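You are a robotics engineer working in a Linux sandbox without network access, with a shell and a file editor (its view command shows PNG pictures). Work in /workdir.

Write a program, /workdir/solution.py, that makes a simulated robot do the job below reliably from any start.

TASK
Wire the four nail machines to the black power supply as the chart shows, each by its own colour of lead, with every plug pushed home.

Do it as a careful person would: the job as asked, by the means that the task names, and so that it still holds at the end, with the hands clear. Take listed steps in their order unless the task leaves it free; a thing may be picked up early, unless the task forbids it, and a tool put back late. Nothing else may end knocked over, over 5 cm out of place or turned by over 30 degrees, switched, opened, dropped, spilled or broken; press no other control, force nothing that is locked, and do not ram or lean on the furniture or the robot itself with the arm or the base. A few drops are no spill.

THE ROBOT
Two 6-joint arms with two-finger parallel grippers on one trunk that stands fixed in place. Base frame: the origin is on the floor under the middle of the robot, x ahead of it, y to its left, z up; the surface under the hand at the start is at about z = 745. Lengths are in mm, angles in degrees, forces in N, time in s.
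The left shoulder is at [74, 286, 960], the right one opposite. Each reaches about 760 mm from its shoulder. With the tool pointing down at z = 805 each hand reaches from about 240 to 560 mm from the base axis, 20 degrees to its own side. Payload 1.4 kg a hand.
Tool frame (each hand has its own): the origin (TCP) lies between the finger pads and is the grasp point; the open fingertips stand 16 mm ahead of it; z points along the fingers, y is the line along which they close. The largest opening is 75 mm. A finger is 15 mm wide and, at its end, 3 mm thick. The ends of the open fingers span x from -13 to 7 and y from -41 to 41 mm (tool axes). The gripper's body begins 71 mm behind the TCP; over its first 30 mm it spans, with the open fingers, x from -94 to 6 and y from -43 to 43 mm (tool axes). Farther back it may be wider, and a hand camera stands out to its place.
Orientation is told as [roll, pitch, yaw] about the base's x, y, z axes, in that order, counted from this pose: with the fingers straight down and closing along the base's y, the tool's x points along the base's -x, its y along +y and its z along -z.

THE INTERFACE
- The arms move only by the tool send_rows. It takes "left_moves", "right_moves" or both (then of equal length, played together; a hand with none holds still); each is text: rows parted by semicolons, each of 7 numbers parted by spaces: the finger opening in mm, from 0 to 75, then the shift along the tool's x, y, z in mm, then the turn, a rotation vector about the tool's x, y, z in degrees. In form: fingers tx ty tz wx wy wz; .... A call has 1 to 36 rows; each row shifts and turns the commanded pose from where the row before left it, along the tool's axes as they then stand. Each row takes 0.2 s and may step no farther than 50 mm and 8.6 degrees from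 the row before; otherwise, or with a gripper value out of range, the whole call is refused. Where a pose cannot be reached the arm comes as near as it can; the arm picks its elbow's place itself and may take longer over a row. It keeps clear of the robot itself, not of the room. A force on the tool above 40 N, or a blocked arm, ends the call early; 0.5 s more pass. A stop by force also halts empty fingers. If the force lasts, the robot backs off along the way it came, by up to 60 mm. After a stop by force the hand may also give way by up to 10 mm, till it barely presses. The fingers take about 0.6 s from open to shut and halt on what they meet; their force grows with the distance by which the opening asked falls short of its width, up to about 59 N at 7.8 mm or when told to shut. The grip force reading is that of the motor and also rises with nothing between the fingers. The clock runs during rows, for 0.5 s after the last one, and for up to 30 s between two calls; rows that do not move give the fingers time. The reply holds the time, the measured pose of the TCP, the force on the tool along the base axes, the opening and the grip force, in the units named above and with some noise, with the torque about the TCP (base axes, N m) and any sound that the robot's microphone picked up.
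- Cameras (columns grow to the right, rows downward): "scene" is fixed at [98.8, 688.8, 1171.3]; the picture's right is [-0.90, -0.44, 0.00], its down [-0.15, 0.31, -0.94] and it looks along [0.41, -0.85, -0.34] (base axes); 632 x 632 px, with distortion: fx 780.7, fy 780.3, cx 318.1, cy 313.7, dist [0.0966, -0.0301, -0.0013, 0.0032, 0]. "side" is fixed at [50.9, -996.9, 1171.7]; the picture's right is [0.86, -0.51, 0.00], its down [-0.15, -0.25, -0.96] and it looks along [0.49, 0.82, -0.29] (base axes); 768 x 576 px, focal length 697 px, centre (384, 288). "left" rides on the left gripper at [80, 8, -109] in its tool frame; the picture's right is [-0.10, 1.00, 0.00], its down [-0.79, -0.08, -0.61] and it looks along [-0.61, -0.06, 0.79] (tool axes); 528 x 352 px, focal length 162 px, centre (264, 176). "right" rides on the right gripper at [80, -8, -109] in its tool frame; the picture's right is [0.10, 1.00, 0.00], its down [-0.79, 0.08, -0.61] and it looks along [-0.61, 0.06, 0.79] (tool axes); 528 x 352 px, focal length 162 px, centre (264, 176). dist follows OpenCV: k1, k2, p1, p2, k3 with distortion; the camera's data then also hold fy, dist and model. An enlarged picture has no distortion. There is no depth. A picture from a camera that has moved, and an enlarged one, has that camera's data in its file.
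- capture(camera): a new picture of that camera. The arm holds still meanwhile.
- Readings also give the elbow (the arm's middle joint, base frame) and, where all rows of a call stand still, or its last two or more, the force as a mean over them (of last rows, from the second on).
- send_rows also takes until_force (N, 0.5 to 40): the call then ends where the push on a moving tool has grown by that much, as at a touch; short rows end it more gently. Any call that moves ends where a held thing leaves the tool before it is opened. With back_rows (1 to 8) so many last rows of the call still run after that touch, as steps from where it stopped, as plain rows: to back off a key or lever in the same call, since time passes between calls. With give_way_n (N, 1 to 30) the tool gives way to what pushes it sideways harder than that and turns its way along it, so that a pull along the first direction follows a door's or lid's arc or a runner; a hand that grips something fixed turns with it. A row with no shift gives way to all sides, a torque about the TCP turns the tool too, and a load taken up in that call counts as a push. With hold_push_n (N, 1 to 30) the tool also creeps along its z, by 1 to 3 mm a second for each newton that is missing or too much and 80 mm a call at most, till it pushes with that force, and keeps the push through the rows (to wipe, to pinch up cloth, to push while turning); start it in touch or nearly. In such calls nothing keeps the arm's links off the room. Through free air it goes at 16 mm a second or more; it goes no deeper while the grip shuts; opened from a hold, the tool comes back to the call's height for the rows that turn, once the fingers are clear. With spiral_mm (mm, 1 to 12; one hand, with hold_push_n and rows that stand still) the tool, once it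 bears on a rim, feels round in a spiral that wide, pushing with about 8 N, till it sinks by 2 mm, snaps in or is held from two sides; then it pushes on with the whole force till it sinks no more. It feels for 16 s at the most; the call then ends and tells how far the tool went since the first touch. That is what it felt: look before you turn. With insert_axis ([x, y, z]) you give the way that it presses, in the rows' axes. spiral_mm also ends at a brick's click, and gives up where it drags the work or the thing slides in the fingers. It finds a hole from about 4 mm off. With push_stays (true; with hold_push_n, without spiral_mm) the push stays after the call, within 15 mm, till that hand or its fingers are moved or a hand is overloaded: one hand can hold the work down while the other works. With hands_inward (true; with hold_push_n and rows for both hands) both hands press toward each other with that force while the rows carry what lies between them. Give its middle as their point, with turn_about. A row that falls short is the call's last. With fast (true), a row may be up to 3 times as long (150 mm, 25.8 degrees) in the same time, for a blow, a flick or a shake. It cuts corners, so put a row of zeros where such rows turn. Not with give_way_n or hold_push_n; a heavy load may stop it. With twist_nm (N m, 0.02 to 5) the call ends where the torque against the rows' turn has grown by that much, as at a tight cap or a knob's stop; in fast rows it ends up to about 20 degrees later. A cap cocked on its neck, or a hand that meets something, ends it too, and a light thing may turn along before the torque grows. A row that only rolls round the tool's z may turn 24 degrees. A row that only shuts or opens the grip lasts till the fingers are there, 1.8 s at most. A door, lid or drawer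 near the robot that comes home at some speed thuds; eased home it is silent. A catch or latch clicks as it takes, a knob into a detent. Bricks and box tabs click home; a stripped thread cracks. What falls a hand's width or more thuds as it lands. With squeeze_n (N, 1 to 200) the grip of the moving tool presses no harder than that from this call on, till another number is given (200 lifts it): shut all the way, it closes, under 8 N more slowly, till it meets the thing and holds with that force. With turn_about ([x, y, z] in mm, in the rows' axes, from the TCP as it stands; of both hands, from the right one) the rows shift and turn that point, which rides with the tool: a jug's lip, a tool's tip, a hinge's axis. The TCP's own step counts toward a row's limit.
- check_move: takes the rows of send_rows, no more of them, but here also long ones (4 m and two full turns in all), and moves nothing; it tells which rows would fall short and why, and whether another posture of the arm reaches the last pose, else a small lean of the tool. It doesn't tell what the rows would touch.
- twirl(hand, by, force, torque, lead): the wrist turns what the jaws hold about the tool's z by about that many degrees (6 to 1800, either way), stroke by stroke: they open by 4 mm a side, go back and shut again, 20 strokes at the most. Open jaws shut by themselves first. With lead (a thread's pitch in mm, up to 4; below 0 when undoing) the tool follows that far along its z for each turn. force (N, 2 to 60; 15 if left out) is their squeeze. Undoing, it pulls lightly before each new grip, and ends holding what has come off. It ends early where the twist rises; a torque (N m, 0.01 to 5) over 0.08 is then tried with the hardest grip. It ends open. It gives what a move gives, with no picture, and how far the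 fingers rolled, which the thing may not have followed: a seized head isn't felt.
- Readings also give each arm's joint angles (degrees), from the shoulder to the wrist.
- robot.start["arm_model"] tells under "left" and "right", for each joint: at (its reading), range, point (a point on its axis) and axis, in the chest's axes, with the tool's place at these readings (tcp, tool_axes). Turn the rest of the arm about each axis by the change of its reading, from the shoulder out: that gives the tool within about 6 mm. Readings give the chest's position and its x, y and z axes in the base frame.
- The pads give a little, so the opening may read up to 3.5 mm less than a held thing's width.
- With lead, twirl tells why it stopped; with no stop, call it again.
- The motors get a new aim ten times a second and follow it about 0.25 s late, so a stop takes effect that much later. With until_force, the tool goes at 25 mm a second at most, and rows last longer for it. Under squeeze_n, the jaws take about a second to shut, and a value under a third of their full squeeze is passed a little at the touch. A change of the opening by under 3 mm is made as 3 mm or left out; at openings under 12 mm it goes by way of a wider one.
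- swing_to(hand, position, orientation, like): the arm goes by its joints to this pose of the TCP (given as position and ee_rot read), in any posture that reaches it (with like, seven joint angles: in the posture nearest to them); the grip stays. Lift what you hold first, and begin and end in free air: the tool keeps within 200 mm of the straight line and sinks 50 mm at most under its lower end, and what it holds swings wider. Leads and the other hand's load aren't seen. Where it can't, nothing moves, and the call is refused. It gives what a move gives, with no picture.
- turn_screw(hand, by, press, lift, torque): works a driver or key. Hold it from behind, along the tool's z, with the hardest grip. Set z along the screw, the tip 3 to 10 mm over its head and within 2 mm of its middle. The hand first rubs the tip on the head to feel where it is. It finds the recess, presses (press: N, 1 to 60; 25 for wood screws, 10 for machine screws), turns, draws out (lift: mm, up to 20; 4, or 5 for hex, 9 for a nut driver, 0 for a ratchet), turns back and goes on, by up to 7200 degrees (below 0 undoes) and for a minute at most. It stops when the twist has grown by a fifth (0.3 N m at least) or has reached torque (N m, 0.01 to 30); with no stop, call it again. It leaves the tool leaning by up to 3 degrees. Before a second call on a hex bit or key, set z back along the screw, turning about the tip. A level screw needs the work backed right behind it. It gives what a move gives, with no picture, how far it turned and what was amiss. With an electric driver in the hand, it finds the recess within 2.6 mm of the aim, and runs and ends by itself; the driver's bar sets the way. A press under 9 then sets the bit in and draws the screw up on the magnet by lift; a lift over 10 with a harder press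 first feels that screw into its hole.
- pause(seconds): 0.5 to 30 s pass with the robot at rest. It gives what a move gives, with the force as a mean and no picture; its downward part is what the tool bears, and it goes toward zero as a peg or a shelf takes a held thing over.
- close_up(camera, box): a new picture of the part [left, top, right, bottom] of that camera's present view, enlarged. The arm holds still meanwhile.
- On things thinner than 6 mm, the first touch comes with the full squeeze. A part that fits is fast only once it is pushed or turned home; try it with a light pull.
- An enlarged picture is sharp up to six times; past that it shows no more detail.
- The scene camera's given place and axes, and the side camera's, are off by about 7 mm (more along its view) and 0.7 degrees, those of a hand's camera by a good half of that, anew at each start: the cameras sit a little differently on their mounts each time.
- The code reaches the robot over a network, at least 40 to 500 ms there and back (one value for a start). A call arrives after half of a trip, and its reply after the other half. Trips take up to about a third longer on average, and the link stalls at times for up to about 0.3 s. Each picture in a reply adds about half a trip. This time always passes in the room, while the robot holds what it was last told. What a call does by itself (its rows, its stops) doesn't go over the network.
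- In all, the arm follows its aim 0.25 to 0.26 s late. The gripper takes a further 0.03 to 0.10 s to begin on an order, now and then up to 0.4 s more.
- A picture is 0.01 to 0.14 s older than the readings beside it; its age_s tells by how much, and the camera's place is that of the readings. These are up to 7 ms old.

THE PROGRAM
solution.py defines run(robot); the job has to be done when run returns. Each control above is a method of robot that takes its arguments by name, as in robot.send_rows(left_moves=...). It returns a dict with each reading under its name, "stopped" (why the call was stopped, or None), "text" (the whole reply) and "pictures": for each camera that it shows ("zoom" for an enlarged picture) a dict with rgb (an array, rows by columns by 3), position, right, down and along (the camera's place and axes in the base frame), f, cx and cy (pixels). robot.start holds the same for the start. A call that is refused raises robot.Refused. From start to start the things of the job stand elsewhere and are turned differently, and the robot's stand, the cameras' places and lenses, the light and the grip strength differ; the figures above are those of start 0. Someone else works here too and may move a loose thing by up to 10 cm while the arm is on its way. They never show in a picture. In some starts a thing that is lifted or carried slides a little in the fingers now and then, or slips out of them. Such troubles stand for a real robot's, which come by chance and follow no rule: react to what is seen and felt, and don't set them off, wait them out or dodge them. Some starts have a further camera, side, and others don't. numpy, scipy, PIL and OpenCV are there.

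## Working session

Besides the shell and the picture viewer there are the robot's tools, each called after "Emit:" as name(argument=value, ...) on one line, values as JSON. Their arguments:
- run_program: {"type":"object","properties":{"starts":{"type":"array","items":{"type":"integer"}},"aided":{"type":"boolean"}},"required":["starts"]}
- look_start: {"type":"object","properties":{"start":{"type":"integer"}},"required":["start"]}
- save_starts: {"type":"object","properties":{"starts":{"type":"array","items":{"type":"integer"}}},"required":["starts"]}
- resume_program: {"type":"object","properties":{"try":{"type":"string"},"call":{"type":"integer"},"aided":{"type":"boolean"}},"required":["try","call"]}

Start 0 reads:
t: 0.0
left_position: [271.7, 39.6, 990.3]
left_ee_rot: [-0.2, -0.6, -0.2]
left_contact_force: [-0.8, -0.1, -0.4]
left_ft_torque: [-0.01, -0.01, -0.01]
left_gripper_width: 75.0
left_grip_force: 0.0
left_joint angles: [45.7, 20.3, 0.0, 78.2, 81.0, 90.3, 45.5]
left_elbow: [137.8, 219.9, 1208.0]
right_position: [316.9, -236.0, 989.8]
right_ee_rot: [0.4, -0.2, -0.1]
right_contact_force: [-0.1, 0.0, 0.4]
right_ft_torque: [-0.03, -0.01, -0.01]
right_gripper_width: 75.0
right_grip_force: 0.1
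right_joint angles: [11.8, 7.5, 0.0, 94.3, 77.9, 89.6, 11.9]
right_elbow: [112.9, -289.1, 1221.9]
chest position: [-0.0, 0.1, 960.1]
chest axes: [[1.0, 0.0, 0.0], [0.0, 1.0, 0.0], [0.0, 0.0, 1.0]]
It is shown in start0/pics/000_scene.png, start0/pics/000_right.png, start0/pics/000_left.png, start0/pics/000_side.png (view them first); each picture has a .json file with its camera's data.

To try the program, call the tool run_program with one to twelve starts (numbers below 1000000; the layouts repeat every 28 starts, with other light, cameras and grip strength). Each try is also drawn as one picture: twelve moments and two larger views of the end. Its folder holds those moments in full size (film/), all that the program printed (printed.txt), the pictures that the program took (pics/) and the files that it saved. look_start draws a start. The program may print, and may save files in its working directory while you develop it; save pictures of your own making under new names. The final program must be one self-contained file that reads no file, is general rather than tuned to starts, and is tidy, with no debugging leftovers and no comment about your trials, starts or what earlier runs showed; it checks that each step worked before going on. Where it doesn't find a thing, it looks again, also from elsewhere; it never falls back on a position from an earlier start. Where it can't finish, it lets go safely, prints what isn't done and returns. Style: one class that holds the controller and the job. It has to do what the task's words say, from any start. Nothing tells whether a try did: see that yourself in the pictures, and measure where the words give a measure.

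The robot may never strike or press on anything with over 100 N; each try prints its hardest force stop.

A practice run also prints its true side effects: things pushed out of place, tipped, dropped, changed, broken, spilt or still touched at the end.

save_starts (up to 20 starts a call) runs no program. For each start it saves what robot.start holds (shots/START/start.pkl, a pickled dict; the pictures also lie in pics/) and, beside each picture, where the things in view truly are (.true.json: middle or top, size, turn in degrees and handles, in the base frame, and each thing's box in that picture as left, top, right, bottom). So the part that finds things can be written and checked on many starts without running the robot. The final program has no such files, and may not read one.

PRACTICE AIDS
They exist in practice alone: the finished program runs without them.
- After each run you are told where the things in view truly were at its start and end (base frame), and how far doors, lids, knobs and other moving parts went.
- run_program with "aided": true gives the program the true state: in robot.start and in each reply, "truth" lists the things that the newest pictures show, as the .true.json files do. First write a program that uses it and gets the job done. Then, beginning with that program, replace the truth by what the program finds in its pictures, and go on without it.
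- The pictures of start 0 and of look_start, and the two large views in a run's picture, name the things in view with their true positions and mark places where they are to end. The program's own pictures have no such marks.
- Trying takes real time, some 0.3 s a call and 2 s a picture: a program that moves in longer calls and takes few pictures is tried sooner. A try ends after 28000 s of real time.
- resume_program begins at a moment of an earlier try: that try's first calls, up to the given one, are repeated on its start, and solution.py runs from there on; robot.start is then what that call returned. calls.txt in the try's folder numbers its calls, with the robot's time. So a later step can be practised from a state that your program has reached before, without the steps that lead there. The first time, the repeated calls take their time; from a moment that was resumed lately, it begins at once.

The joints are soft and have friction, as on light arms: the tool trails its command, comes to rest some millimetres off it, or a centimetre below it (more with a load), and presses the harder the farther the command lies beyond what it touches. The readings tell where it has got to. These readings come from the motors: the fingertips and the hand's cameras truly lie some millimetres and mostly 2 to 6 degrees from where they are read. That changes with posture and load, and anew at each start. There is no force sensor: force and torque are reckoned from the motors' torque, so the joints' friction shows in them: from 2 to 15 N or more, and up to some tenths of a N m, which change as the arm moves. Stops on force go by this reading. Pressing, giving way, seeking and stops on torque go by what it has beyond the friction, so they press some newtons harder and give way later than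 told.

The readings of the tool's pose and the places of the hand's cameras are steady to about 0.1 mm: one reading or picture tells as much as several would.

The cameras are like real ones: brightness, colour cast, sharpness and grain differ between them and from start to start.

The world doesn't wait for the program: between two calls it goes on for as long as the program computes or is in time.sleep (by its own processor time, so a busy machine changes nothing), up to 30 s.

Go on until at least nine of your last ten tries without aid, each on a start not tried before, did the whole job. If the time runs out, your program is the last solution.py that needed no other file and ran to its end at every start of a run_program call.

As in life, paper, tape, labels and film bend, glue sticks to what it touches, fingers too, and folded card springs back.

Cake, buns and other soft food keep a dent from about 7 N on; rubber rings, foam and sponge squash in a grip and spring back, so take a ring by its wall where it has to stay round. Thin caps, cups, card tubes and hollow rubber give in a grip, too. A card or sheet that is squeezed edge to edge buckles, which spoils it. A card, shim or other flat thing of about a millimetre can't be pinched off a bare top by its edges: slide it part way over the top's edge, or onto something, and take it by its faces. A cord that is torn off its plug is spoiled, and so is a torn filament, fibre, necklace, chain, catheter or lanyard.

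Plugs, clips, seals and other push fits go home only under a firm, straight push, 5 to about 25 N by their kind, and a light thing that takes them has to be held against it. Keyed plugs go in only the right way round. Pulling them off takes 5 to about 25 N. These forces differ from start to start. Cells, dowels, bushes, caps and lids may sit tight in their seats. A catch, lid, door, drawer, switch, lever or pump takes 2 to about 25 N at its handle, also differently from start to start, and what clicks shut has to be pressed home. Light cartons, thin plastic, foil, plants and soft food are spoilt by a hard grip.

```bash
cd /workdir; ls -laR . | head -50; for f in start0/pics/*.json; do echo $f; cat $f; echo; done; nproc; free -g
```

```text
.:
total 16
drwxr-xr-x  4 agent agent 4096 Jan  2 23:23 .
drwxr-xr-x 22 root  root  4096 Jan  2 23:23 ..
drwxr-xr-x  2 agent agent 4096 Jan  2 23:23 pics
drwxr-xr-x  3 agent agent 4096 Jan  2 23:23 start0

./pics:
total 8
drwxr-xr-x 2 agent agent 4096 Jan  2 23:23 .
drwxr-xr-x 4 agent agent 4096 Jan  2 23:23 ..

./start0:
total 12
drwxr-xr-x 3 agent agent 4096 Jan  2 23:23 .
drwxr-xr-x 4 agent agent 4096 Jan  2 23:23 ..
drwxr-xr-x 2 agent agent 4096 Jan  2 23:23 pics

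./start0/pics:
total 1884
drwxr-xr-x 2 agent agent   4096 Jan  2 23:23 .
drwxr-xr-x 3 agent agent   4096 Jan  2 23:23 ..
-rw-r--r-- 1 agent agent    197 Jan  1  1970 000_left.json
-rw-r--r-- 1 agent agent 310187 Jan  1  1970 000_left.png
-rw-r--r-- 1 agent agent    196 Jan  1  1970 000_right.json
-rw-r--r-- 1 agent agent 279420 Jan  1  1970 000_right.png
-rw-r--r-- 1 agent agent    274 Jan  1  1970 000_scene.json
-rw-r--r-- 1 agent agent 578309 Jan  1  1970 000_scene.png
-rw-r--r-- 1 agent agent    194 Jan  1  1970 000_side.json
-rw-r--r-- 1 agent agent 728839 Jan  1  1970 000_side.png
start0/pics/000_left.json
{"position": [190.6, 46.7, 1099.4], "right": [0.1009, 0.9949, -0.0013], "down": [0.7803, -0.0782, 0.6205], "along": [0.6173, -0.0637, -0.7842], "f": 161.5, "cx": 264.0, "cy": 176.0, "age_s": 0.023}
start0/pics/000_right.json
{"position": [237.3, -243.7, 1098.9], "right": [-0.0948, 0.9954, 0.0073], "down": [0.7848, 0.0702, 0.6158], "along": [0.6125, 0.064, -0.7878], "f": 161.5, "cx": 264.0, "cy": 176.0, "age_s": 0.037}
start0/pics/000_scene.json
{"position": [98.8, 688.8, 1171.3], "right": [-0.8996, -0.4368, 0.0], "down": [-0.1489, 0.3068, -0.9401], "along": [0.4106, -0.8457, -0.341], "f": 780.7, "cx": 318.1, "cy": 313.7, "fy": 780.3, "dist": [0.0966, -0.0301, -0.0013, 0.0032, 0], "model": "radial", "age_s": 0.039}
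start0/pics/000_side.json
{"position": [50.9, -996.9, 1171.7], "right": [0.8602, -0.51, 0.0], "down": [-0.1489, -0.2511, -0.9565], "along": [0.4878, 0.8227, -0.2919], "f": 697.4, "cx": 384.0, "cy": 288.0, "age_s": 0.056}
2
               total        used        free      shared  buff/cache   available
Mem:               3           0           3           0           0           3
Swap:              0           0           0
```

View /workdir/start0/pics/000_scene.png

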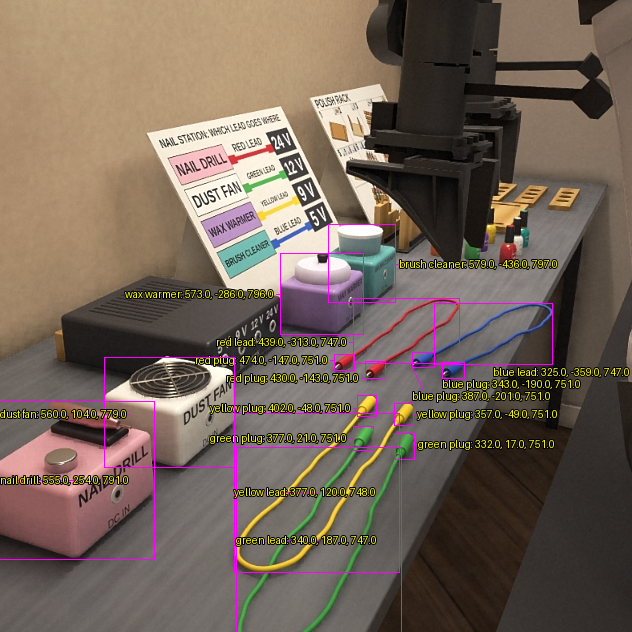

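View /workdir/start0/pics/000_right.png

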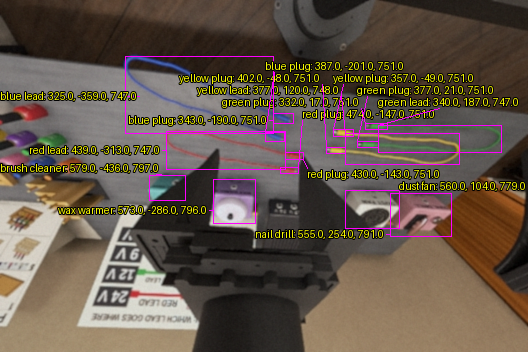

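View /workdir/start0/pics/000_left.png

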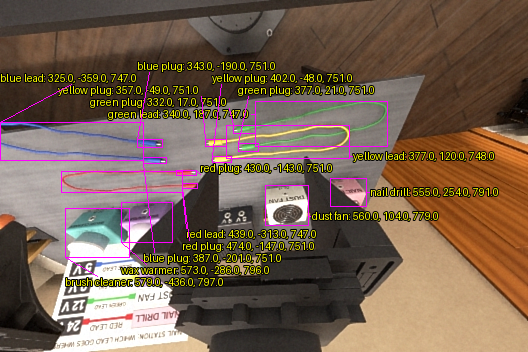

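View /workdir/start0/pics/000_side.png

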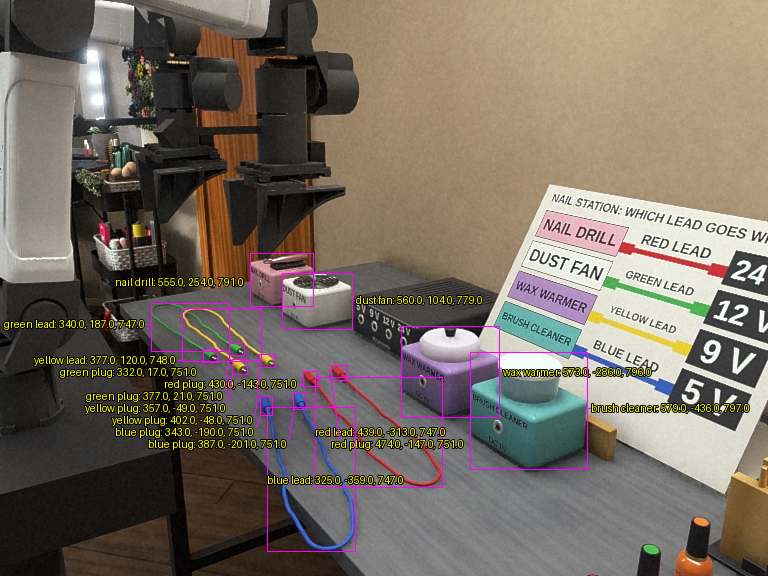

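Emit:
save_starts(starts=[0,1,2,3,4,5,6,7,8,9,10,11,12,13,14,15,16,17,18,19])

```text
shots/0: start.pkl, pics/000_scene.true.json, pics/000_right.true.json, pics/000_left.true.json, pics/000_side.true.json
shots/1: start.pkl, pics/000_scene.true.json, pics/000_right.true.json, pics/000_left.true.json, pics/000_side.true.json
shots/2: start.pkl, pics/000_scene.true.json, pics/000_right.true.json, pics/000_left.true.json, pics/000_side.true.json
shots/3: start.pkl, pics/000_scene.true.json, pics/000_right.true.json, pics/000_left.true.json, pics/000_side.true.json
shots/4: start.pkl, pics/000_scene.true.json, pics/000_right.true.json, pics/000_left.true.json, pics/000_side.true.json
shots/5: start.pkl, pics/000_scene.true.json, pics/000_right.true.json, pics/000_left.true.json, pics/000_side.true.json
shots/6: start.pkl, pics/000_scene.true.json, pics/000_right.true.json, pics/000_left.true.json, pics/000_side.true.json
shots/7: start.pkl, pics/000_scene.true.json, pics/000_right.true.json, pics/000_left.true.json, pics/000_side.true.json
shots/8: start.pkl, pics/000_scene.true.json, pics/000_right.true.json, pics/000_left.true.json, pics/000_side.true.json
shots/9: start.pkl, pics/000_scene.true.json, pics/000_right.true.json, pics/000_left.true.json, pics/000_side.true.json
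shots/10: start.pkl, pics/000_scene.true.json, pics/000_right.true.json, pics/000_left.true.json, pics/000_side.true.json
shots/11: start.pkl, pics/000_scene.true.json, pics/000_right.true.json, pics/000_left.true.json, pics/000_side.true.json
shots/12: start.pkl, pics/000_scene.true.json, pics/000_right.true.json, pics/000_left.true.json, pics/000_side.true.json
shots/13: start.pkl, pics/000_scene.true.json, pics/000_right.true.json, pics/000_left.true.json, pics/000_side.true.json
shots/14: start.pkl, pics/000_scene.true.json, pics/000_right.true.json, pics/000_left.true.json, pics/000_side.true.json
shots/15: start.pkl, pics/000_scene.true.json, pics/000_right.true.json, pics/000_left.true.json, pics/000_side.true.json
shots/16: start.pkl, pics/000_scene.true.json, pics/000_right.true.json, pics/000_left.true.json, pics/000_side.true.json
shots/17: start.pkl, pics/000_scene.true.json, pics/000_right.true.json, pics/000_left.true.json, pics/000_side.true.json
shots/18: start.pkl, pics/000_scene.true.json, pics/000_right.true.json, pics/000_left.true.json, pics/000_side.true.json
shots/19: start.pkl, pics/000_scene.true.json, pics/000_right.true.json, pics/000_left.true.json, pics/000_side.true.json
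```

Emit:
save_starts(starts=[20,21,22,23,24,25,26,27,28,29,30,31,32,33,34,35,36,37,38,39])

```text
shots/20: start.pkl, pics/000_scene.true.json, pics/000_right.true.json, pics/000_left.true.json, pics/000_side.true.json
shots/21: start.pkl, pics/000_scene.true.json, pics/000_right.true.json, pics/000_left.true.json, pics/000_side.true.json
shots/22: start.pkl, pics/000_scene.true.json, pics/000_right.true.json, pics/000_left.true.json, pics/000_side.true.json
shots/23: start.pkl, pics/000_scene.true.json, pics/000_right.true.json, pics/000_left.true.json, pics/000_side.true.json
shots/24: start.pkl, pics/000_scene.true.json, pics/000_right.true.json, pics/000_left.true.json, pics/000_side.true.json
shots/25: start.pkl, pics/000_scene.true.json, pics/000_right.true.json, pics/000_left.true.json, pics/000_side.true.json
shots/26: start.pkl, pics/000_scene.true.json, pics/000_right.true.json, pics/000_left.true.json, pics/000_side.true.json
shots/27: start.pkl, pics/000_scene.true.json, pics/000_right.true.json, pics/000_left.true.json, pics/000_side.true.json
shots/28: start.pkl, pics/000_scene.true.json, pics/000_right.true.json, pics/000_left.true.json, pics/000_side.true.json
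shots/29: start.pkl, pics/000_scene.true.json, pics/000_right.true.json, pics/000_left.true.json, pics/000_side.true.json
shots/30: start.pkl, pics/000_scene.true.json, pics/000_right.true.json, pics/000_left.true.json, pics/000_side.true.json
shots/31: start.pkl, pics/000_scene.true.json, pics/000_right.true.json, pics/000_left.true.json, pics/000_side.true.json
shots/32: start.pkl, pics/000_scene.true.json, pics/000_right.true.json, pics/000_left.true.json, pics/000_side.true.json
shots/33: start.pkl, pics/000_scene.true.json, pics/000_right.true.json, pics/000_left.true.json, pics/000_side.true.json
shots/34: start.pkl, pics/000_scene.true.json, pics/000_right.true.json, pics/000_left.true.json, pics/000_side.true.json
shots/35: start.pkl, pics/000_scene.true.json, pics/000_right.true.json, pics/000_left.true.json, pics/000_side.true.json
shots/36: start.pkl, pics/000_scene.true.json, pics/000_right.true.json, pics/000_left.true.json, pics/000_side.true.json
shots/37: start.pkl, pics/000_scene.true.json, pics/000_right.true.json, pics/000_left.true.json, pics/000_side.true.json
shots/38: start.pkl, pics/000_scene.true.json, pics/000_right.true.json, pics/000_left.true.json, pics/000_side.true.json
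shots/39: start.pkl, pics/000_scene.true.json, pics/000_right.true.json, pics/000_left.true.json, pics/000_side.true.json
```

```bash
cd /workdir; ls shots/0/pics; cat shots/0/pics/000_scene.true.json; echo; python3 -c "
import pickle,numpy as np,sys,cv2,scipy
print(sys.version,np.__version__,cv2.__version__,scipy.__version__)
s=pickle.load(open('shots/0/start.pkl','rb'))
for k,v in s.items():
    if k=='pictures':
        for c,p in v.items(): print(c,{a:(b.shape if a=='rgb' else b) for a,b in p.items()})
    else: print(k,':',v)
"; pip list 2>/dev/null; which gcc g++ cc; fc-list | head
```

```text
000_left.json
000_left.png
000_left.true.json
000_right.json
000_right.png
000_right.true.json
000_scene.json
000_scene.png
000_scene.true.json
000_side.json
000_side.png
000_side.true.json
{"time_s": 0.0, "things": [{"name": "red lead", "centre": [439.0, -313.0, 747.0], "corners": [[473.0, -168.0, 751.0], [428.0, -165.0, 751.0], [414.0, -446.0, 747.0], [444.0, -446.0, 747.0]], "top_z": 751.0, "box": [353, 298, 459, 363]}, {"name": "red plug", "centre": [430.0, -143.0, 751.0], "size": [12.0, 12.0, 48.0], "yaw": 176.0, "tilt": 90, "foot_top_z": [745.0, 757.0], "box": [365, 361, 385, 378]}, {"name": "red plug", "centre": [474.0, -147.0, 751.0], "size": [12.0, 12.0, 48.0], "yaw": 0.0, "tilt": 90, "foot_top_z": [745.0, 757.0], "box": [334, 354, 354, 370]}, {"name": "green lead", "centre": [340.0, 187.0, 747.0], "corners": [[343.0, 321.0, 747.0], [316.0, 317.0, 747.0], [330.0, 39.0, 751.0], [375.0, 42.0, 751.0]], "top_z": 751.0, "box": [236, 447, 401, 635]}, {"name": "green plug", "centre": [332.0, 17.0, 751.0], "size": [12.0, 12.0, 48.0], "yaw": 155.0, "tilt": 90, "foot_top_z": [745.0, 757.0], "box": [395, 433, 414, 459]}, {"name": "green plug", "centre": [377.0, 21.0, 751.0],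 "size": [12.0, 12.0, 48.0], "yaw": -179.0, "tilt": 90, "foot_top_z": [745.0, 758.0], "box": [353, 426, 373, 450]}, {"name": "yellow lead", "centre": [377.0, 120.0, 748.0], "corners": [[394.0, 245.0, 749.0], [360.0, 247.0, 751.0], [357.0, -27.0, 751.0], [401.0, -26.0, 751.0]], "top_z": 751.0, "box": [234, 413, 399, 572]}, {"name": "yellow plug", "centre": [357.0, -49.0, 751.0], "size": [12.0, 12.0, 48.0], "yaw": 2.0, "tilt": 90, "foot_top_z": [745.0, 758.0], "box": [394, 403, 413, 425]}, {"name": "yellow plug", "centre": [402.0, -48.0, 751.0], "size": [12.0, 12.0, 48.0], "yaw": 3.0, "tilt": 90, "foot_top_z": [744.0, 758.0], "box": [357, 395, 376, 416]}, {"name": "blue lead", "centre": [325.0, -359.0, 747.0], "corners": [[381.0, -222.0, 751.0], [338.0, -211.0, 751.0], [278.0, -486.0, 745.0], [307.0, -491.0, 748.0]], "top_z": 751.0, "box": [434, 303, 552, 364]}, {"name": "blue plug", "centre": [343.0, -190.0, 751.0], "size": [12.0, 12.0, 48.0], "yaw": -13.0, "tilt": 90, "foot_top_z": [744.0, 758.0], "box": [442, 362, 464, 378]}, {"name": "blue plug", "centre": [387.0, -201.0, 751.0], "size": [12.0, 12.0, 48.0], "yaw": -13.0, "tilt": 90, "foot_top_z": [744.0, 758.0], "box": [412, 352, 434, 367]}, {"name": "wax warmer", "centre": [573.0, -286.0, 796.0], "size": [110.0, 90.0, 102.0], "yaw": -88.0, "tilt": 0, "foot_top_z": [745.0, 847.0], "box": [280, 253, 363, 334]}, {"name": "dust fan", "centre": [560.0, 104.0, 779.0], "size": [110.0, 90.0, 68.0], "yaw": -88.0, "tilt": 0, "foot_top_z": [745.0, 813.0], "box": [104, 357, 234, 467]}, {"name": "brush cleaner", "centre": [579.0, -436.0, 797.0], "size": [110.0, 90.0, 104.0], "yaw": -88.0, "tilt": 0, "foot_top_z": [745.0, 849.0], "box": [328, 224, 395, 302]}, {"name": "nail drill", "centre": [555.0, 254.0, 791.0], "size": [110.0, 90.0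, 93.0], "yaw": -88.0, "tilt": 0, "foot_top_z": [745.0, 838.0], "box": [-4, 401, 154, 559]}]}
3.13.15 (main, Aug  5 2026, 12:25:43) [GCC 15.3.0] 2.3.5 4.12.0 1.16.1
stopped : None
text : t: 0.0
left_position: [271.7, 39.6, 990.3]
left_ee_rot: [-0.2, -0.6, -0.2]
left_contact_force: [-0.8, -0.1, -0.4]
left_ft_torque: [-0.01, -0.01, -0.01]
left_gripper_width: 75.0
left_grip_force: 0.0
left_joint angles: [45.7, 20.3, 0.0, 78.2, 81.0, 90.3, 45.5]
left_elbow: [137.8, 219.9, 1208.0]
right_position: [316.9, -236.0, 989.8]
right_ee_rot: [0.4, -0.2, -0.1]
right_contact_force: [-0.1, 0.0, 0.4]
right_ft_torque: [-0.03, -0.01, -0.01]
right_gripper_width: 75.0
right_grip_force: 0.1
right_joint angles: [11.8, 7.5, 0.0, 94.3, 77.9, 89.6, 11.9]
right_elbow: [112.9, -289.1, 1221.9]
chest position: [-0.0, 0.1, 960.1]
chest axes: [[1.0, 0.0, 0.0], [0.0, 1.0, 0.0], [0.0, 0.0, 1.0]]
t : 0.0
left_position : [271.7, 39.6, 990.3]
left_ee_rot : [-0.2, -0.6, -0.2]
left_contact_force : [-0.8, -0.1, -0.4]
left_ft_torque : [-0.01, -0.01, -0.01]
left_gripper_width : 75.0
left_grip_force : 0.0
left_joint angles : [45.7, 20.3, 0.0, 78.2, 81.0, 90.3, 45.5]
left_elbow : [137.8, 219.9, 1208.0]
right_position : [316.9, -236.0, 989.8]
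right_ee_rot : [0.4, -0.2, -0.1]
right_contact_force : [-0.1, 0.0, 0.4]
right_ft_torque : [-0.03, -0.01, -0.01]
right_gripper_width : 75.0
right_grip_force : 0.1
right_joint angles : [11.8, 7.5, 0.0, 94.3, 77.9, 89.6, 11.9]
right_elbow : [112.9, -289.1, 1221.9]
chest position : [-0.0, 0.1, 960.1]
chest axes : [[1.0, 0.0, 0.0], [0.0, 1.0, 0.0], [0.0, 0.0, 1.0]]
scene {'position': array([  98.8,  688.8, 1171.3]), 'right': array([-0.8996, -0.4368,  0.    ]), 'down': array([-0.1489,  0.3068, -0.9401]), 'along': array([ 0.4106, -0.8457, -0.341 ]), 'f': 780.7, 'cx': 318.1, 'cy': 313.7, 'fy': 780.3, 'dist': array([ 0.0966, -0.0301, -0.0013,  0.0032,  0.    ]), 'model': 'radial', 'age_s': 0.039, 'rgb': (632, 632, 3)}
right {'position': array([ 237.3, -243.7, 1098.9]), 'right': array([-0.0948,  0.9954,  0.0073]), 'down': array([0.7848, 0.0702, 0.6158]), 'along': array([ 0.6125,  0.064 , -0.7878]), 'f': 161.5, 'cx': 264.0, 'cy': 176.0, 'age_s': 0.037, 'rgb': (352, 528, 3)}
left {'position': array([ 190.6,   46.7, 1099.4]), 'right': array([ 0.1009,  0.9949, -0.0013]), 'down': array([ 0.7803, -0.0782,  0.6205]), 'along': array([ 0.6173, -0.0637, -0.7842]), 'f': 161.5, 'cx': 264.0, 'cy': 176.0, 'age_s': 0.023, 'rgb': (352, 528, 3)}
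side {'position': array([  50.9, -996.9, 1171.7]), 'right': array([ 0.8602, -0.51  ,  0.    ]), 'down': array([-0.1489, -0.2511, -0.9565]), 'along': array([ 0.4878,  0.8227, -0.2919]), 'f': 697.4, 'cx': 384.0, 'cy': 288.0, 'age_s': 0.056, 'rgb': (576, 768, 3)}
arm_model : {'left': {'at': [45.68, 20.28, 0.0, 78.15, 81.05, 90.31, 45.52], 'range': [[-148.0, 173.0], [-88.0, 118.0], [0.0, 0.0], [2.0, 175.0], [-88.0, 88.0], [2.0, 178.0], [-118.0, 118.0]], 'point': [[60.0, 300.0, -40.9], [74.0, 285.7, 0.0], [74.0, 285.7, 0.0], [137.9, 220.2, 247.6], [313.4, 40.5, 271.0], [341.5, 11.8, 197.4], [314.2, 40.0, 161.8]], 'axis': [[0.0, 0.0, -1.0], [0.7154, 0.6987, 0.0], [0.0, 0.0, 0.0], [0.7154, 0.6987, 0.0], [0.7154, 0.6987, 0.0], [0.6987, -0.7154, 0.0091], [-0.0102, 0.0027, 0.9999]], 'slides': [False, False, False, False, False, False, False], 'tcp': [271.6, 39.7, 30.3], 'tool_axes': [[-0.9999, 0.0028, -0.0102], [0.0028, 1.0, -0.0026], [0.0102, -0.0027, -0.9999]]}, 'right': {'at': [11.78, 7.46, 0.0, 94.35, 77.9, 89.62, 11.92], 'range': [[-148.0, 173.0], [-88.0, 118.0], [0.0, 0.0], [2.0, 175.0], [-88.0, 88.0], [2.0, 178.0], [-118.0, 118.0]], 'point': [[60.0, -300.0, -40.9], [79.6, -295.9, 0.0], [79.6, -295.9, 0.0], [113.1, -288.9, 261.8], [359.9, -237.4, 270.4], [399.0, -229.3, 196.6], [360.4, -237.1, 161.1]], 'axis': [[0.0, 0.0, 1.0], [-0.2042, 0.9789, 0.0], [0.0, 0.0, 0.0], [-0.2042, 0.9789, 0.0], [-0.2042, 0.9789, 0.0], [-0.9789, -0.2042, -0.0051], [0.0036, 0.0074, -1.0]], 'slides': [False, False, False, False, False, False, False], 'tcp': [316.9, -236.0, 29.9], 'tool_axes': [[-1.0, 0.0024, -0.0036], [0.0024, 1.0, 0.0075], [0.0036, 0.0074, -1.0]]}}which: no gcc in (/usr/local/sbin:/usr/local/bin:/usr/sbin:/usr/bin:/sbin:/bin)
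which: no g++ in (/usr/local/sbin:/usr/local/bin:/usr/sbin:/usr/bin:/sbin:/bin)
which: no cc in (/usr/local/sbin:/usr/local/bin:/usr/sbin:/usr/bin:/sbin:/bin)
bash: fc-list: command not found
```

```bash
cd /workdir; mkdir -p dev tmp; cat > dev/mont.py <<'E'
import sys,cv2,numpy as np
def mont(ims,cols,out,w=None,labels=None):
    if w is None: w=max(i.shape[1] for i in ims)
    ims=[cv2.resize(i,(w,int(i.shape[0]*w/i.shape[1])),interpolation=cv2.INTER_AREA if i.shape[1]>w else cv2.INTER_CUBIC) for i in ims]
    h=max(i.shape[0] for i in ims)
    rows=(len(ims)+cols-1)//cols
    M=np.zeros((rows*h,cols*w,3),np.uint8)
    for k,i in enumerate(ims):
        r,c=divmod(k,cols)
        M[r*h:r*h+i.shape[0],c*w:(c+1)*w]=i
        if labels: cv2.putText(M,str(labels[k]),(c*w+3,r*h+14),0,0.5,(0,255,255),1)
    cv2.imwrite(out,M)
if __name__=='__main__':
    out,cols,w=sys.argv[1],int(sys.argv[2]),int(sys.argv[3])
    fs=sys.argv[4:]
    mont([cv2.imread(f) for f in fs],cols,out,w or None,['/'.join(f.split('/')[-3:]).replace('pics/','')[-32:] for f in fs])
E
python3 dev/mont.py tmp/m1.png 3 632 shots/{0,1,2,3,4,5,6,7,8}/pics/000_scene.png
python3 dev/mont.py tmp/m2.png 3 632 shots/{9,10,11,12,13,14,15,16,17}/pics/000_scene.png
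python3 dev/mont.py tmp/m3.png 4 500 shots/{18,19,20,21,22,23,24,25,26,27,28,29}/pics/000_scene.png
python3 - <<'E'
import json,glob,pickle,numpy as np
for s in range(40):
    T={}
    for f in glob.glob(f'shots/{s}/pics/*.true.json'):
        for t in json.load(open(f))['things']:
            T[(t['name'],tuple(t['centre']))]=t
    st=pickle.load(open(f'shots/{s}/start.pkl','rb'))
    print(s,list(st['pictures']),st['left_position'],st['right_position'],st['chest position'], st['pictures']['scene']['position'],st['pictures']['left']['f'],st['pictures']['left']['rgb'].shape)
    print('   ',' | '.join(f"{k[0][:5]} {int(k[1][0])},{int(k[1][1])},{T[k]['foot_top_z'][0]:.0f} {T[k].get('yaw')}" for k in sorted(T,key=lambda k:-k[1][1]) if 'plug' not in k[0] and 'lead' not in k[0]))
E
```

```text
0 ['scene', 'right', 'left', 'side'] [271.7, 39.6, 990.3] [316.9, -236.0, 989.8] [-0.0, 0.1, 960.1] [  98.8  688.8 1171.3] 161.5 (352, 528, 3)
    nail  555,254,745 -88.0 | dust  560,104,745 -88.0 | wax w 573,-286,745 -88.0 | brush 579,-436,745 -88.0
1 ['scene', 'right', 'left', 'side'] [299.5, 407.1, 989.6] [269.7, 22.0, 988.6] [-0.0, 0.0, 959.7] [ 846.4 -690.7 1597.3] 161.5 (352, 528, 3)
    nail  212,722,745 -43.0 | dust  322,619,745 -43.0 | power 550,578,745 -43.0 | wax w 607,353,745 -43.0
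2 ['scene', 'right', 'left', 'side'] [304.7, 139.8, 989.8] [293.5, -157.1, 989.9] [0.1, -0.2, 959.8] [ 163.8 -900.1 1385.8] 161.5 (352, 528, 3)
    nail  484,325,745 -88.0 | dust  489,175,745 -88.0 | wax w 503,-215,745 -88.0 | brush 508,-365,745 -88.0
3 ['scene', 'right', 'left', 'side'] [313.8, 119.7, 990.0] [291.0, -164.2, 989.8] [0.1, 0.0, 960.0] [-113.2 -768.2 1394.7] 161.5 (352, 528, 3)
    nail  484,325,745 -88.0 | dust  489,175,745 -88.0 | wax w 503,-215,745 -88.0 | brush 508,-365,745 -88.0
4 ['scene', 'right', 'left', 'side'] [259.9, 82.4, 990.6] [302.0, -142.9, 989.6] [-0.1, 0.0, 960.0] [ 235.7 -792.2 1539.9] 161.5 (352, 528, 3)
    nail  554,325,745 -88.0 | dust  560,175,745 -88.0 | wax w 573,-215,745 -88.0 | brush 579,-365,745 -88.0
5 ['scene', 'right', 'left', 'side'] [299.3, 147.3, 990.1] [314.6, -111.6, 989.9] [-0.1, -0.0, 959.9] [  184.9 -1170.   1563.5] 161.5 (352, 528, 3)
    nail  519,360,745 -88.0 | dust  524,210,745 -88.0 | wax w 538,-180,745 -88.0 | brush 543,-329,745 -88.0
6 ['scene', 'right', 'left', 'side'] [274.7, 3.6, 990.7] [341.7, -278.4, 989.9] [-0.1, 0.0, 959.8] [ -206.5 -1440.3  1922.6] 161.5 (352, 528, 3)
    nail  519,219,745 -88.0 | dust  524,69,745 -88.0 | wax w 538,-321,745 -88.0 | brush 543,-471,745 -88.0
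7 ['scene', 'right', 'left', 'side'] [268.3, 452.1, 986.8] [297.2, -150.9, 989.8] [0.1, 0.2, 960.0] [ 114.8  407.7 1752.8] 161.5 (352, 528, 3)
    nail  554,325,745 -88.0 | wax w 573,-215,745 -88.0 | brush 579,-365,745 -88.0
8 ['scene', 'right', 'left', 'side'] [262.1, 79.4, 989.7] [304.2, -145.4, 992.1] [-0.1, 0.0, 960.1] [ 527.5  579.5 1574. ] 161.5 (352, 528, 3)
    nail  484,325,745 -88.0 | dust  489,175,745 -88.0 | wax w 503,-215,745 -88.0 | brush 508,-365,745 -88.0
9 ['scene', 'right', 'left', 'side'] [261.2, 86.6, 989.6] [286.7, -171.7, 990.2] [0.1, 0.0, 959.9] [ 551.7  719.  1934.7] 161.5 (352, 528, 3)
    nail  554,325,745 -88.0 | dust  560,175,745 -88.0 | wax w 573,-215,745 -88.0 | brush 579,-365,745 -88.0
10 ['scene', 'right', 'left', 'side'] [302.2, 143.4, 990.2] [315.6, -113.0, 989.9] [0.0, -0.0, 959.9] [ 520.9  564.5 1668.2] 161.5 (352, 528, 3)
    nail  554,396,745 -88.0 | dust  560,246,745 -88.0 | wax w 573,-144,745 -88.0 | brush 579,-294,745 -88.0
11 ['scene', 'right', 'left', 'side'] [313.3, 119.6, 989.9] [325.6, -222.9, 990.0] [0.2, 0.1, 960.1] [ 550.7  393.7 1704.6] 161.5 (352, 528, 3)
    nail  519,289,745 -88.0 | dust  524,140,745 -88.0 | wax w 538,-250,745 -88.0 | brush 543,-400,745 -88.0
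12 ['scene', 'right', 'left', 'side'] [257.1, 97.6, 1030.0] [323.4, -226.5, 989.9] [0.0, 0.0, 960.1] [ 189.8 -867.8 1487.3] 161.5 (352, 528, 3)
    nail  519,289,745 -88.0 | dust  524,140,745 -88.0 | wax w 538,-250,745 -88.0 | brush 543,-400,745 -88.0
13 ['scene', 'right', 'left', 'side'] [263.2, 63.2, 1016.4] [322.5, -228.4, 989.8] [-0.0, -0.2, 960.1] [ 664.9  485.6 1596.4] 161.5 (352, 528, 3)
    nail  519,289,745 -88.0 | dust  524,140,745 -88.0 | wax w 538,-250,745 -88.0 | brush 543,-400,745 -88.0
14 ['scene', 'right', 'left', 'side'] [270.2, 45.4, 990.4] [317.5, -235.2, 989.8] [-0.0, 0.1, 959.8] [  -95.3 -1269.   2073.6] 161.5 (352, 528, 3)
    nail  519,289,745 -88.0 | dust  524,140,745 -88.0 | wax w 538,-250,745 -88.0 | brush 543,-400,745 -88.0
15 ['scene', 'right', 'left', 'side'] [309.2, 132.8, 989.4] [298.4, -147.9, 989.3] [-0.0, 0.0, 960.0] [  -44.  -1006.5  1761.4] 161.5 (352, 528, 3)
    nail  484,325,745 -88.0 | dust  489,175,745 -88.0 | wax w 503,-215,745 -88.0 | brush 508,-365,745 -88.0
16 ['scene', 'right', 'left', 'side'] [272.9, 0.2, 991.1] [296.5, -260.6, 989.9] [0.0, 0.0, 960.0] [ 429.2  510.2 1556.4] 161.5 (352, 528, 3)
    nail  519,219,745 -88.0 | dust  524,69,745 -88.0 | wax w 538,-321,745 -88.0 | brush 543,-471,745 -88.0
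17 ['scene', 'right', 'left', 'side'] [256.1, 93.6, 1015.1] [304.6, -143.9, 1012.7] [0.0, 0.1, 960.0] [  118.3 -1024.9  1817. ] 161.5 (352, 528, 3)
    nail  519,289,745 -88.0 | dust  524,140,745 -88.0 | wax w 538,-250,745 -88.0 | brush 543,-400,745 -88.0
18 ['scene', 'right', 'left', 'side'] [297.8, 156.2, 990.5] [302.6, -143.2, 989.9] [-0.2, 0.0, 960.0] [ 202.  -861.9 1392.1] 161.5 (352, 528, 3)
    nail  519,360,745 -88.0 | dust  524,210,745 -88.0 | wax w 538,-179,745 -88.0 | brush 543,-329,745 -88.0
19 ['scene', 'right', 'left', 'side'] [290.9, 168.1, 989.9] [264.1, -71.3, 989.9] [0.1, 0.0, 960.0] [ 676.1 -637.9 1566.6] 161.5 (352, 528, 3)
    nail  484,395,745 -88.0 | dust  489,246,745 -88.0 | wax w 503,-144,745 -88.0 | brush 508,-294,745 -88.0
20 ['scene', 'right', 'left', 'side'] [307.7, 132.8, 989.9] [289.7, -165.1, 989.6] [-0.0, 0.1, 960.0] [ 609.4 -574.4 1706.2] 161.5 (352, 528, 3)
    nail  484,325,745 -88.0 | dust  489,175,745 -88.0 | wax w 503,-215,745 -88.0 | brush 508,-365,745 -88.0
21 ['scene', 'right', 'left', 'side'] [289.8, 420.9, 989.5] [312.3, -241.8, 989.8] [-0.1, 0.1, 960.0] [ 633.6  492.1 1714.7] 161.5 (352, 528, 3)
    nail  554,254,745 -88.0 | wax w 573,-285,745 -88.0 | brush 579,-435,745 -88.0
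22 ['scene', 'right', 'left', 'side'] [264.5, 72.7, 990.2] [295.0, -159.4, 990.1] [-0.1, -0.0, 960.0] [ 640.6  428.7 1645.9] 161.5 (352, 528, 3)
    nail  484,325,745 -88.0 | dust  489,175,745 -88.0 | wax w 503,-215,745 -88.0 | brush 508,-365,745 -88.0
23 ['scene', 'right', 'left', 'side'] [307.6, 138.3, 989.9] [295.3, -154.8, 989.9] [0.1, -0.1, 960.0] [  639.  -1037.1  1772.5] 161.5 (352, 528, 3)
    nail  484,325,745 -88.0 | dust  489,175,745 -88.0 | wax w 503,-215,745 -88.0 | brush 508,-365,745 -88.0
24 ['scene', 'right', 'left', 'side'] [304.0, 141.1, 989.8] [309.3, -128.3, 989.8] [0.1, -0.1, 959.9] [ 107.6 -763.  1553.5] 161.5 (352, 528, 3)
    nail  484,325,745 -88.0 | dust  489,175,745 -88.0 | wax w 503,-215,745 -88.0 | brush 508,-365,745 -88.0
25 ['scene', 'right', 'left', 'side'] [301.0, 143.4, 990.1] [254.5, -96.7, 1012.1] [-0.1, 0.0, 960.2] [ -106.1 -1282.7  1975. ] 161.5 (352, 528, 3)
    nail  554,325,745 -88.0 | dust  560,175,745 -88.0 | wax w 573,-215,745 -88.0
26 ['scene', 'right', 'left', 'side'] [261.5, 83.1, 990.0] [297.1, -146.6, 989.4] [-0.1, -0.1, 960.0] [ -112.5 -1065.7  1665.9] 161.5 (352, 528, 3)
    nail  519,290,745 -88.0 | dust  524,140,745 -88.0 | wax w 538,-250,745 -88.0 | brush 543,-400,745 -88.0
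27 ['scene', 'right', 'left', 'side'] [274.3, 17.1, 990.3] [284.4, -272.4, 989.6] [-0.1, 0.1, 960.0] [ -107.  -1446.5  1993.2] 161.5 (352, 528, 3)
    nail  555,183,745 -88.0 | dust  560,33,745 -88.0 | wax w 573,-356,745 -88.0 | brush 579,-506,745 -88.0
28 ['scene', 'right', 'left', 'side'] [265.6, 69.3, 989.9] [324.2, -226.1, 989.8] [0.1, 0.1, 959.9] [ 112.2  703.5 1131.7] 161.5 (352, 528, 3)
    nail  555,254,745 -88.0 | dust  560,104,745 -88.0 | wax w 573,-286,745 -88.0 | brush 579,-436,745 -88.0
29 ['scene', 'right', 'left', 'side'] [242.9, 309.4, 989.3] [392.6, -299.8, 883.8] [-0.2, -0.0, 960.0] [ 822.4 -897.1 1631.2] 161.5 (352, 528, 3)
    dust  322,619,745 -43.0 | wax w 607,353,745 -43.0
30 ['scene', 'right', 'left', 'side'] [305.3, 133.1, 1012.3] [290.3, -163.6, 989.6] [-0.1, -0.0, 959.9] [ 653.9  436.4 1656.6] 161.5 (352, 528, 3)
    nail  484,325,745 -88.0 | dust  489,175,745 -88.0 | wax w 503,-215,745 -88.0 | brush 508,-365,745 -88.0
31 ['scene', 'right', 'left', 'side'] [262.3, 80.7, 989.6] [305.5, -132.0, 989.3] [-0.0, -0.0, 960.0] [  57.6 -978.1 1826.1] 161.5 (352, 528, 3)
    nail  484,325,745 -88.0 | dust  489,175,745 -88.0 | wax w 503,-215,745 -88.0 | brush 508,-365,745 -88.0
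32 ['scene', 'right', 'left', 'side'] [264.8, 74.6, 990.0] [287.5, -171.1, 989.8] [-0.1, 0.1, 960.0] [ 306.2 -803.7 1544.3] 161.5 (352, 528, 3)
    nail  554,325,745 -88.0 | dust  560,175,745 -88.0 | wax w 573,-215,745 -88.0 | brush 579,-365,745 -88.0
33 ['scene', 'right', 'left', 'side'] [295.1, 156.2, 990.2] [300.6, -144.4, 1024.6] [-0.0, 0.1, 960.1] [ 162.5 -756.  1529.2] 161.5 (352, 528, 3)
    nail  519,360,745 -88.0 | dust  524,210,745 -88.0 | wax w 538,-180,745 -88.0 | brush 543,-329,745 -88.0
34 ['scene', 'right', 'left', 'side'] [270.3, 53.8, 990.1] [296.6, -260.5, 1020.7] [0.1, -0.1, 960.0] [-116.4 -819.1 1437. ] 161.5 (352, 528, 3)
    nail  519,219,745 -88.0 | dust  524,69,745 -88.0 | wax w 538,-321,745 -88.0 | brush 543,-471,745 -88.0
35 ['scene', 'right', 'left', 'side'] [267.4, 451.9, 987.1] [302.7, -139.6, 989.7] [-0.1, -0.1, 960.0] [ 518.   795.5 1952.8] 161.5 (352, 528, 3)
    nail  554,325,745 -88.0 | wax w 573,-215,745 -88.0 | brush 579,-365,745 -88.0
36 ['scene', 'right', 'left', 'side'] [263.3, 72.8, 989.2] [238.3, -133.7, 1034.0] [-0.1, 0.0, 959.9] [-2.0000e-01 -7.7790e+02  1.4804e+03] 161.5 (352, 528, 3)
    nail  484,325,745 -88.0 | dust  489,175,745 -88.0 | power 621,-16,745 -88.0 | wax w 503,-215,745 -88.0
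37 ['scene', 'right', 'left', 'side'] [301.6, 146.6, 989.7] [308.3, -135.7, 992.3] [-0.1, 0.1, 960.0] [ 343.  -871.1 1463.1] 161.5 (352, 528, 3)
    nail  554,325,745 -88.0 | dust  560,175,745 -88.0 | wax w 573,-215,745 -88.0 | brush 579,-365,745 -88.0
38 ['scene', 'right', 'left', 'side'] [248.4, 111.7, 1025.8] [264.7, -70.0, 989.8] [0.1, 0.2, 959.8] [ 504.9  597.9 1641.9] 161.5 (352, 528, 3)
    dust  560,246,745 -88.0 | wax w 573,-144,745 -88.0 | brush 579,-294,745 -88.0
39 ['scene', 'right', 'left', 'side'] [316.0, 111.6, 989.5] [290.6, -165.2, 989.7] [0.0, 0.0, 960.1] [ 171.6 -885.7 1454.4] 161.5 (352, 528, 3)
    nail  519,290,745 -88.0 | dust  524,140,745 -88.0 | wax w 538,-250,745 -88.0 | brush 543,-400,745 -88.0
```

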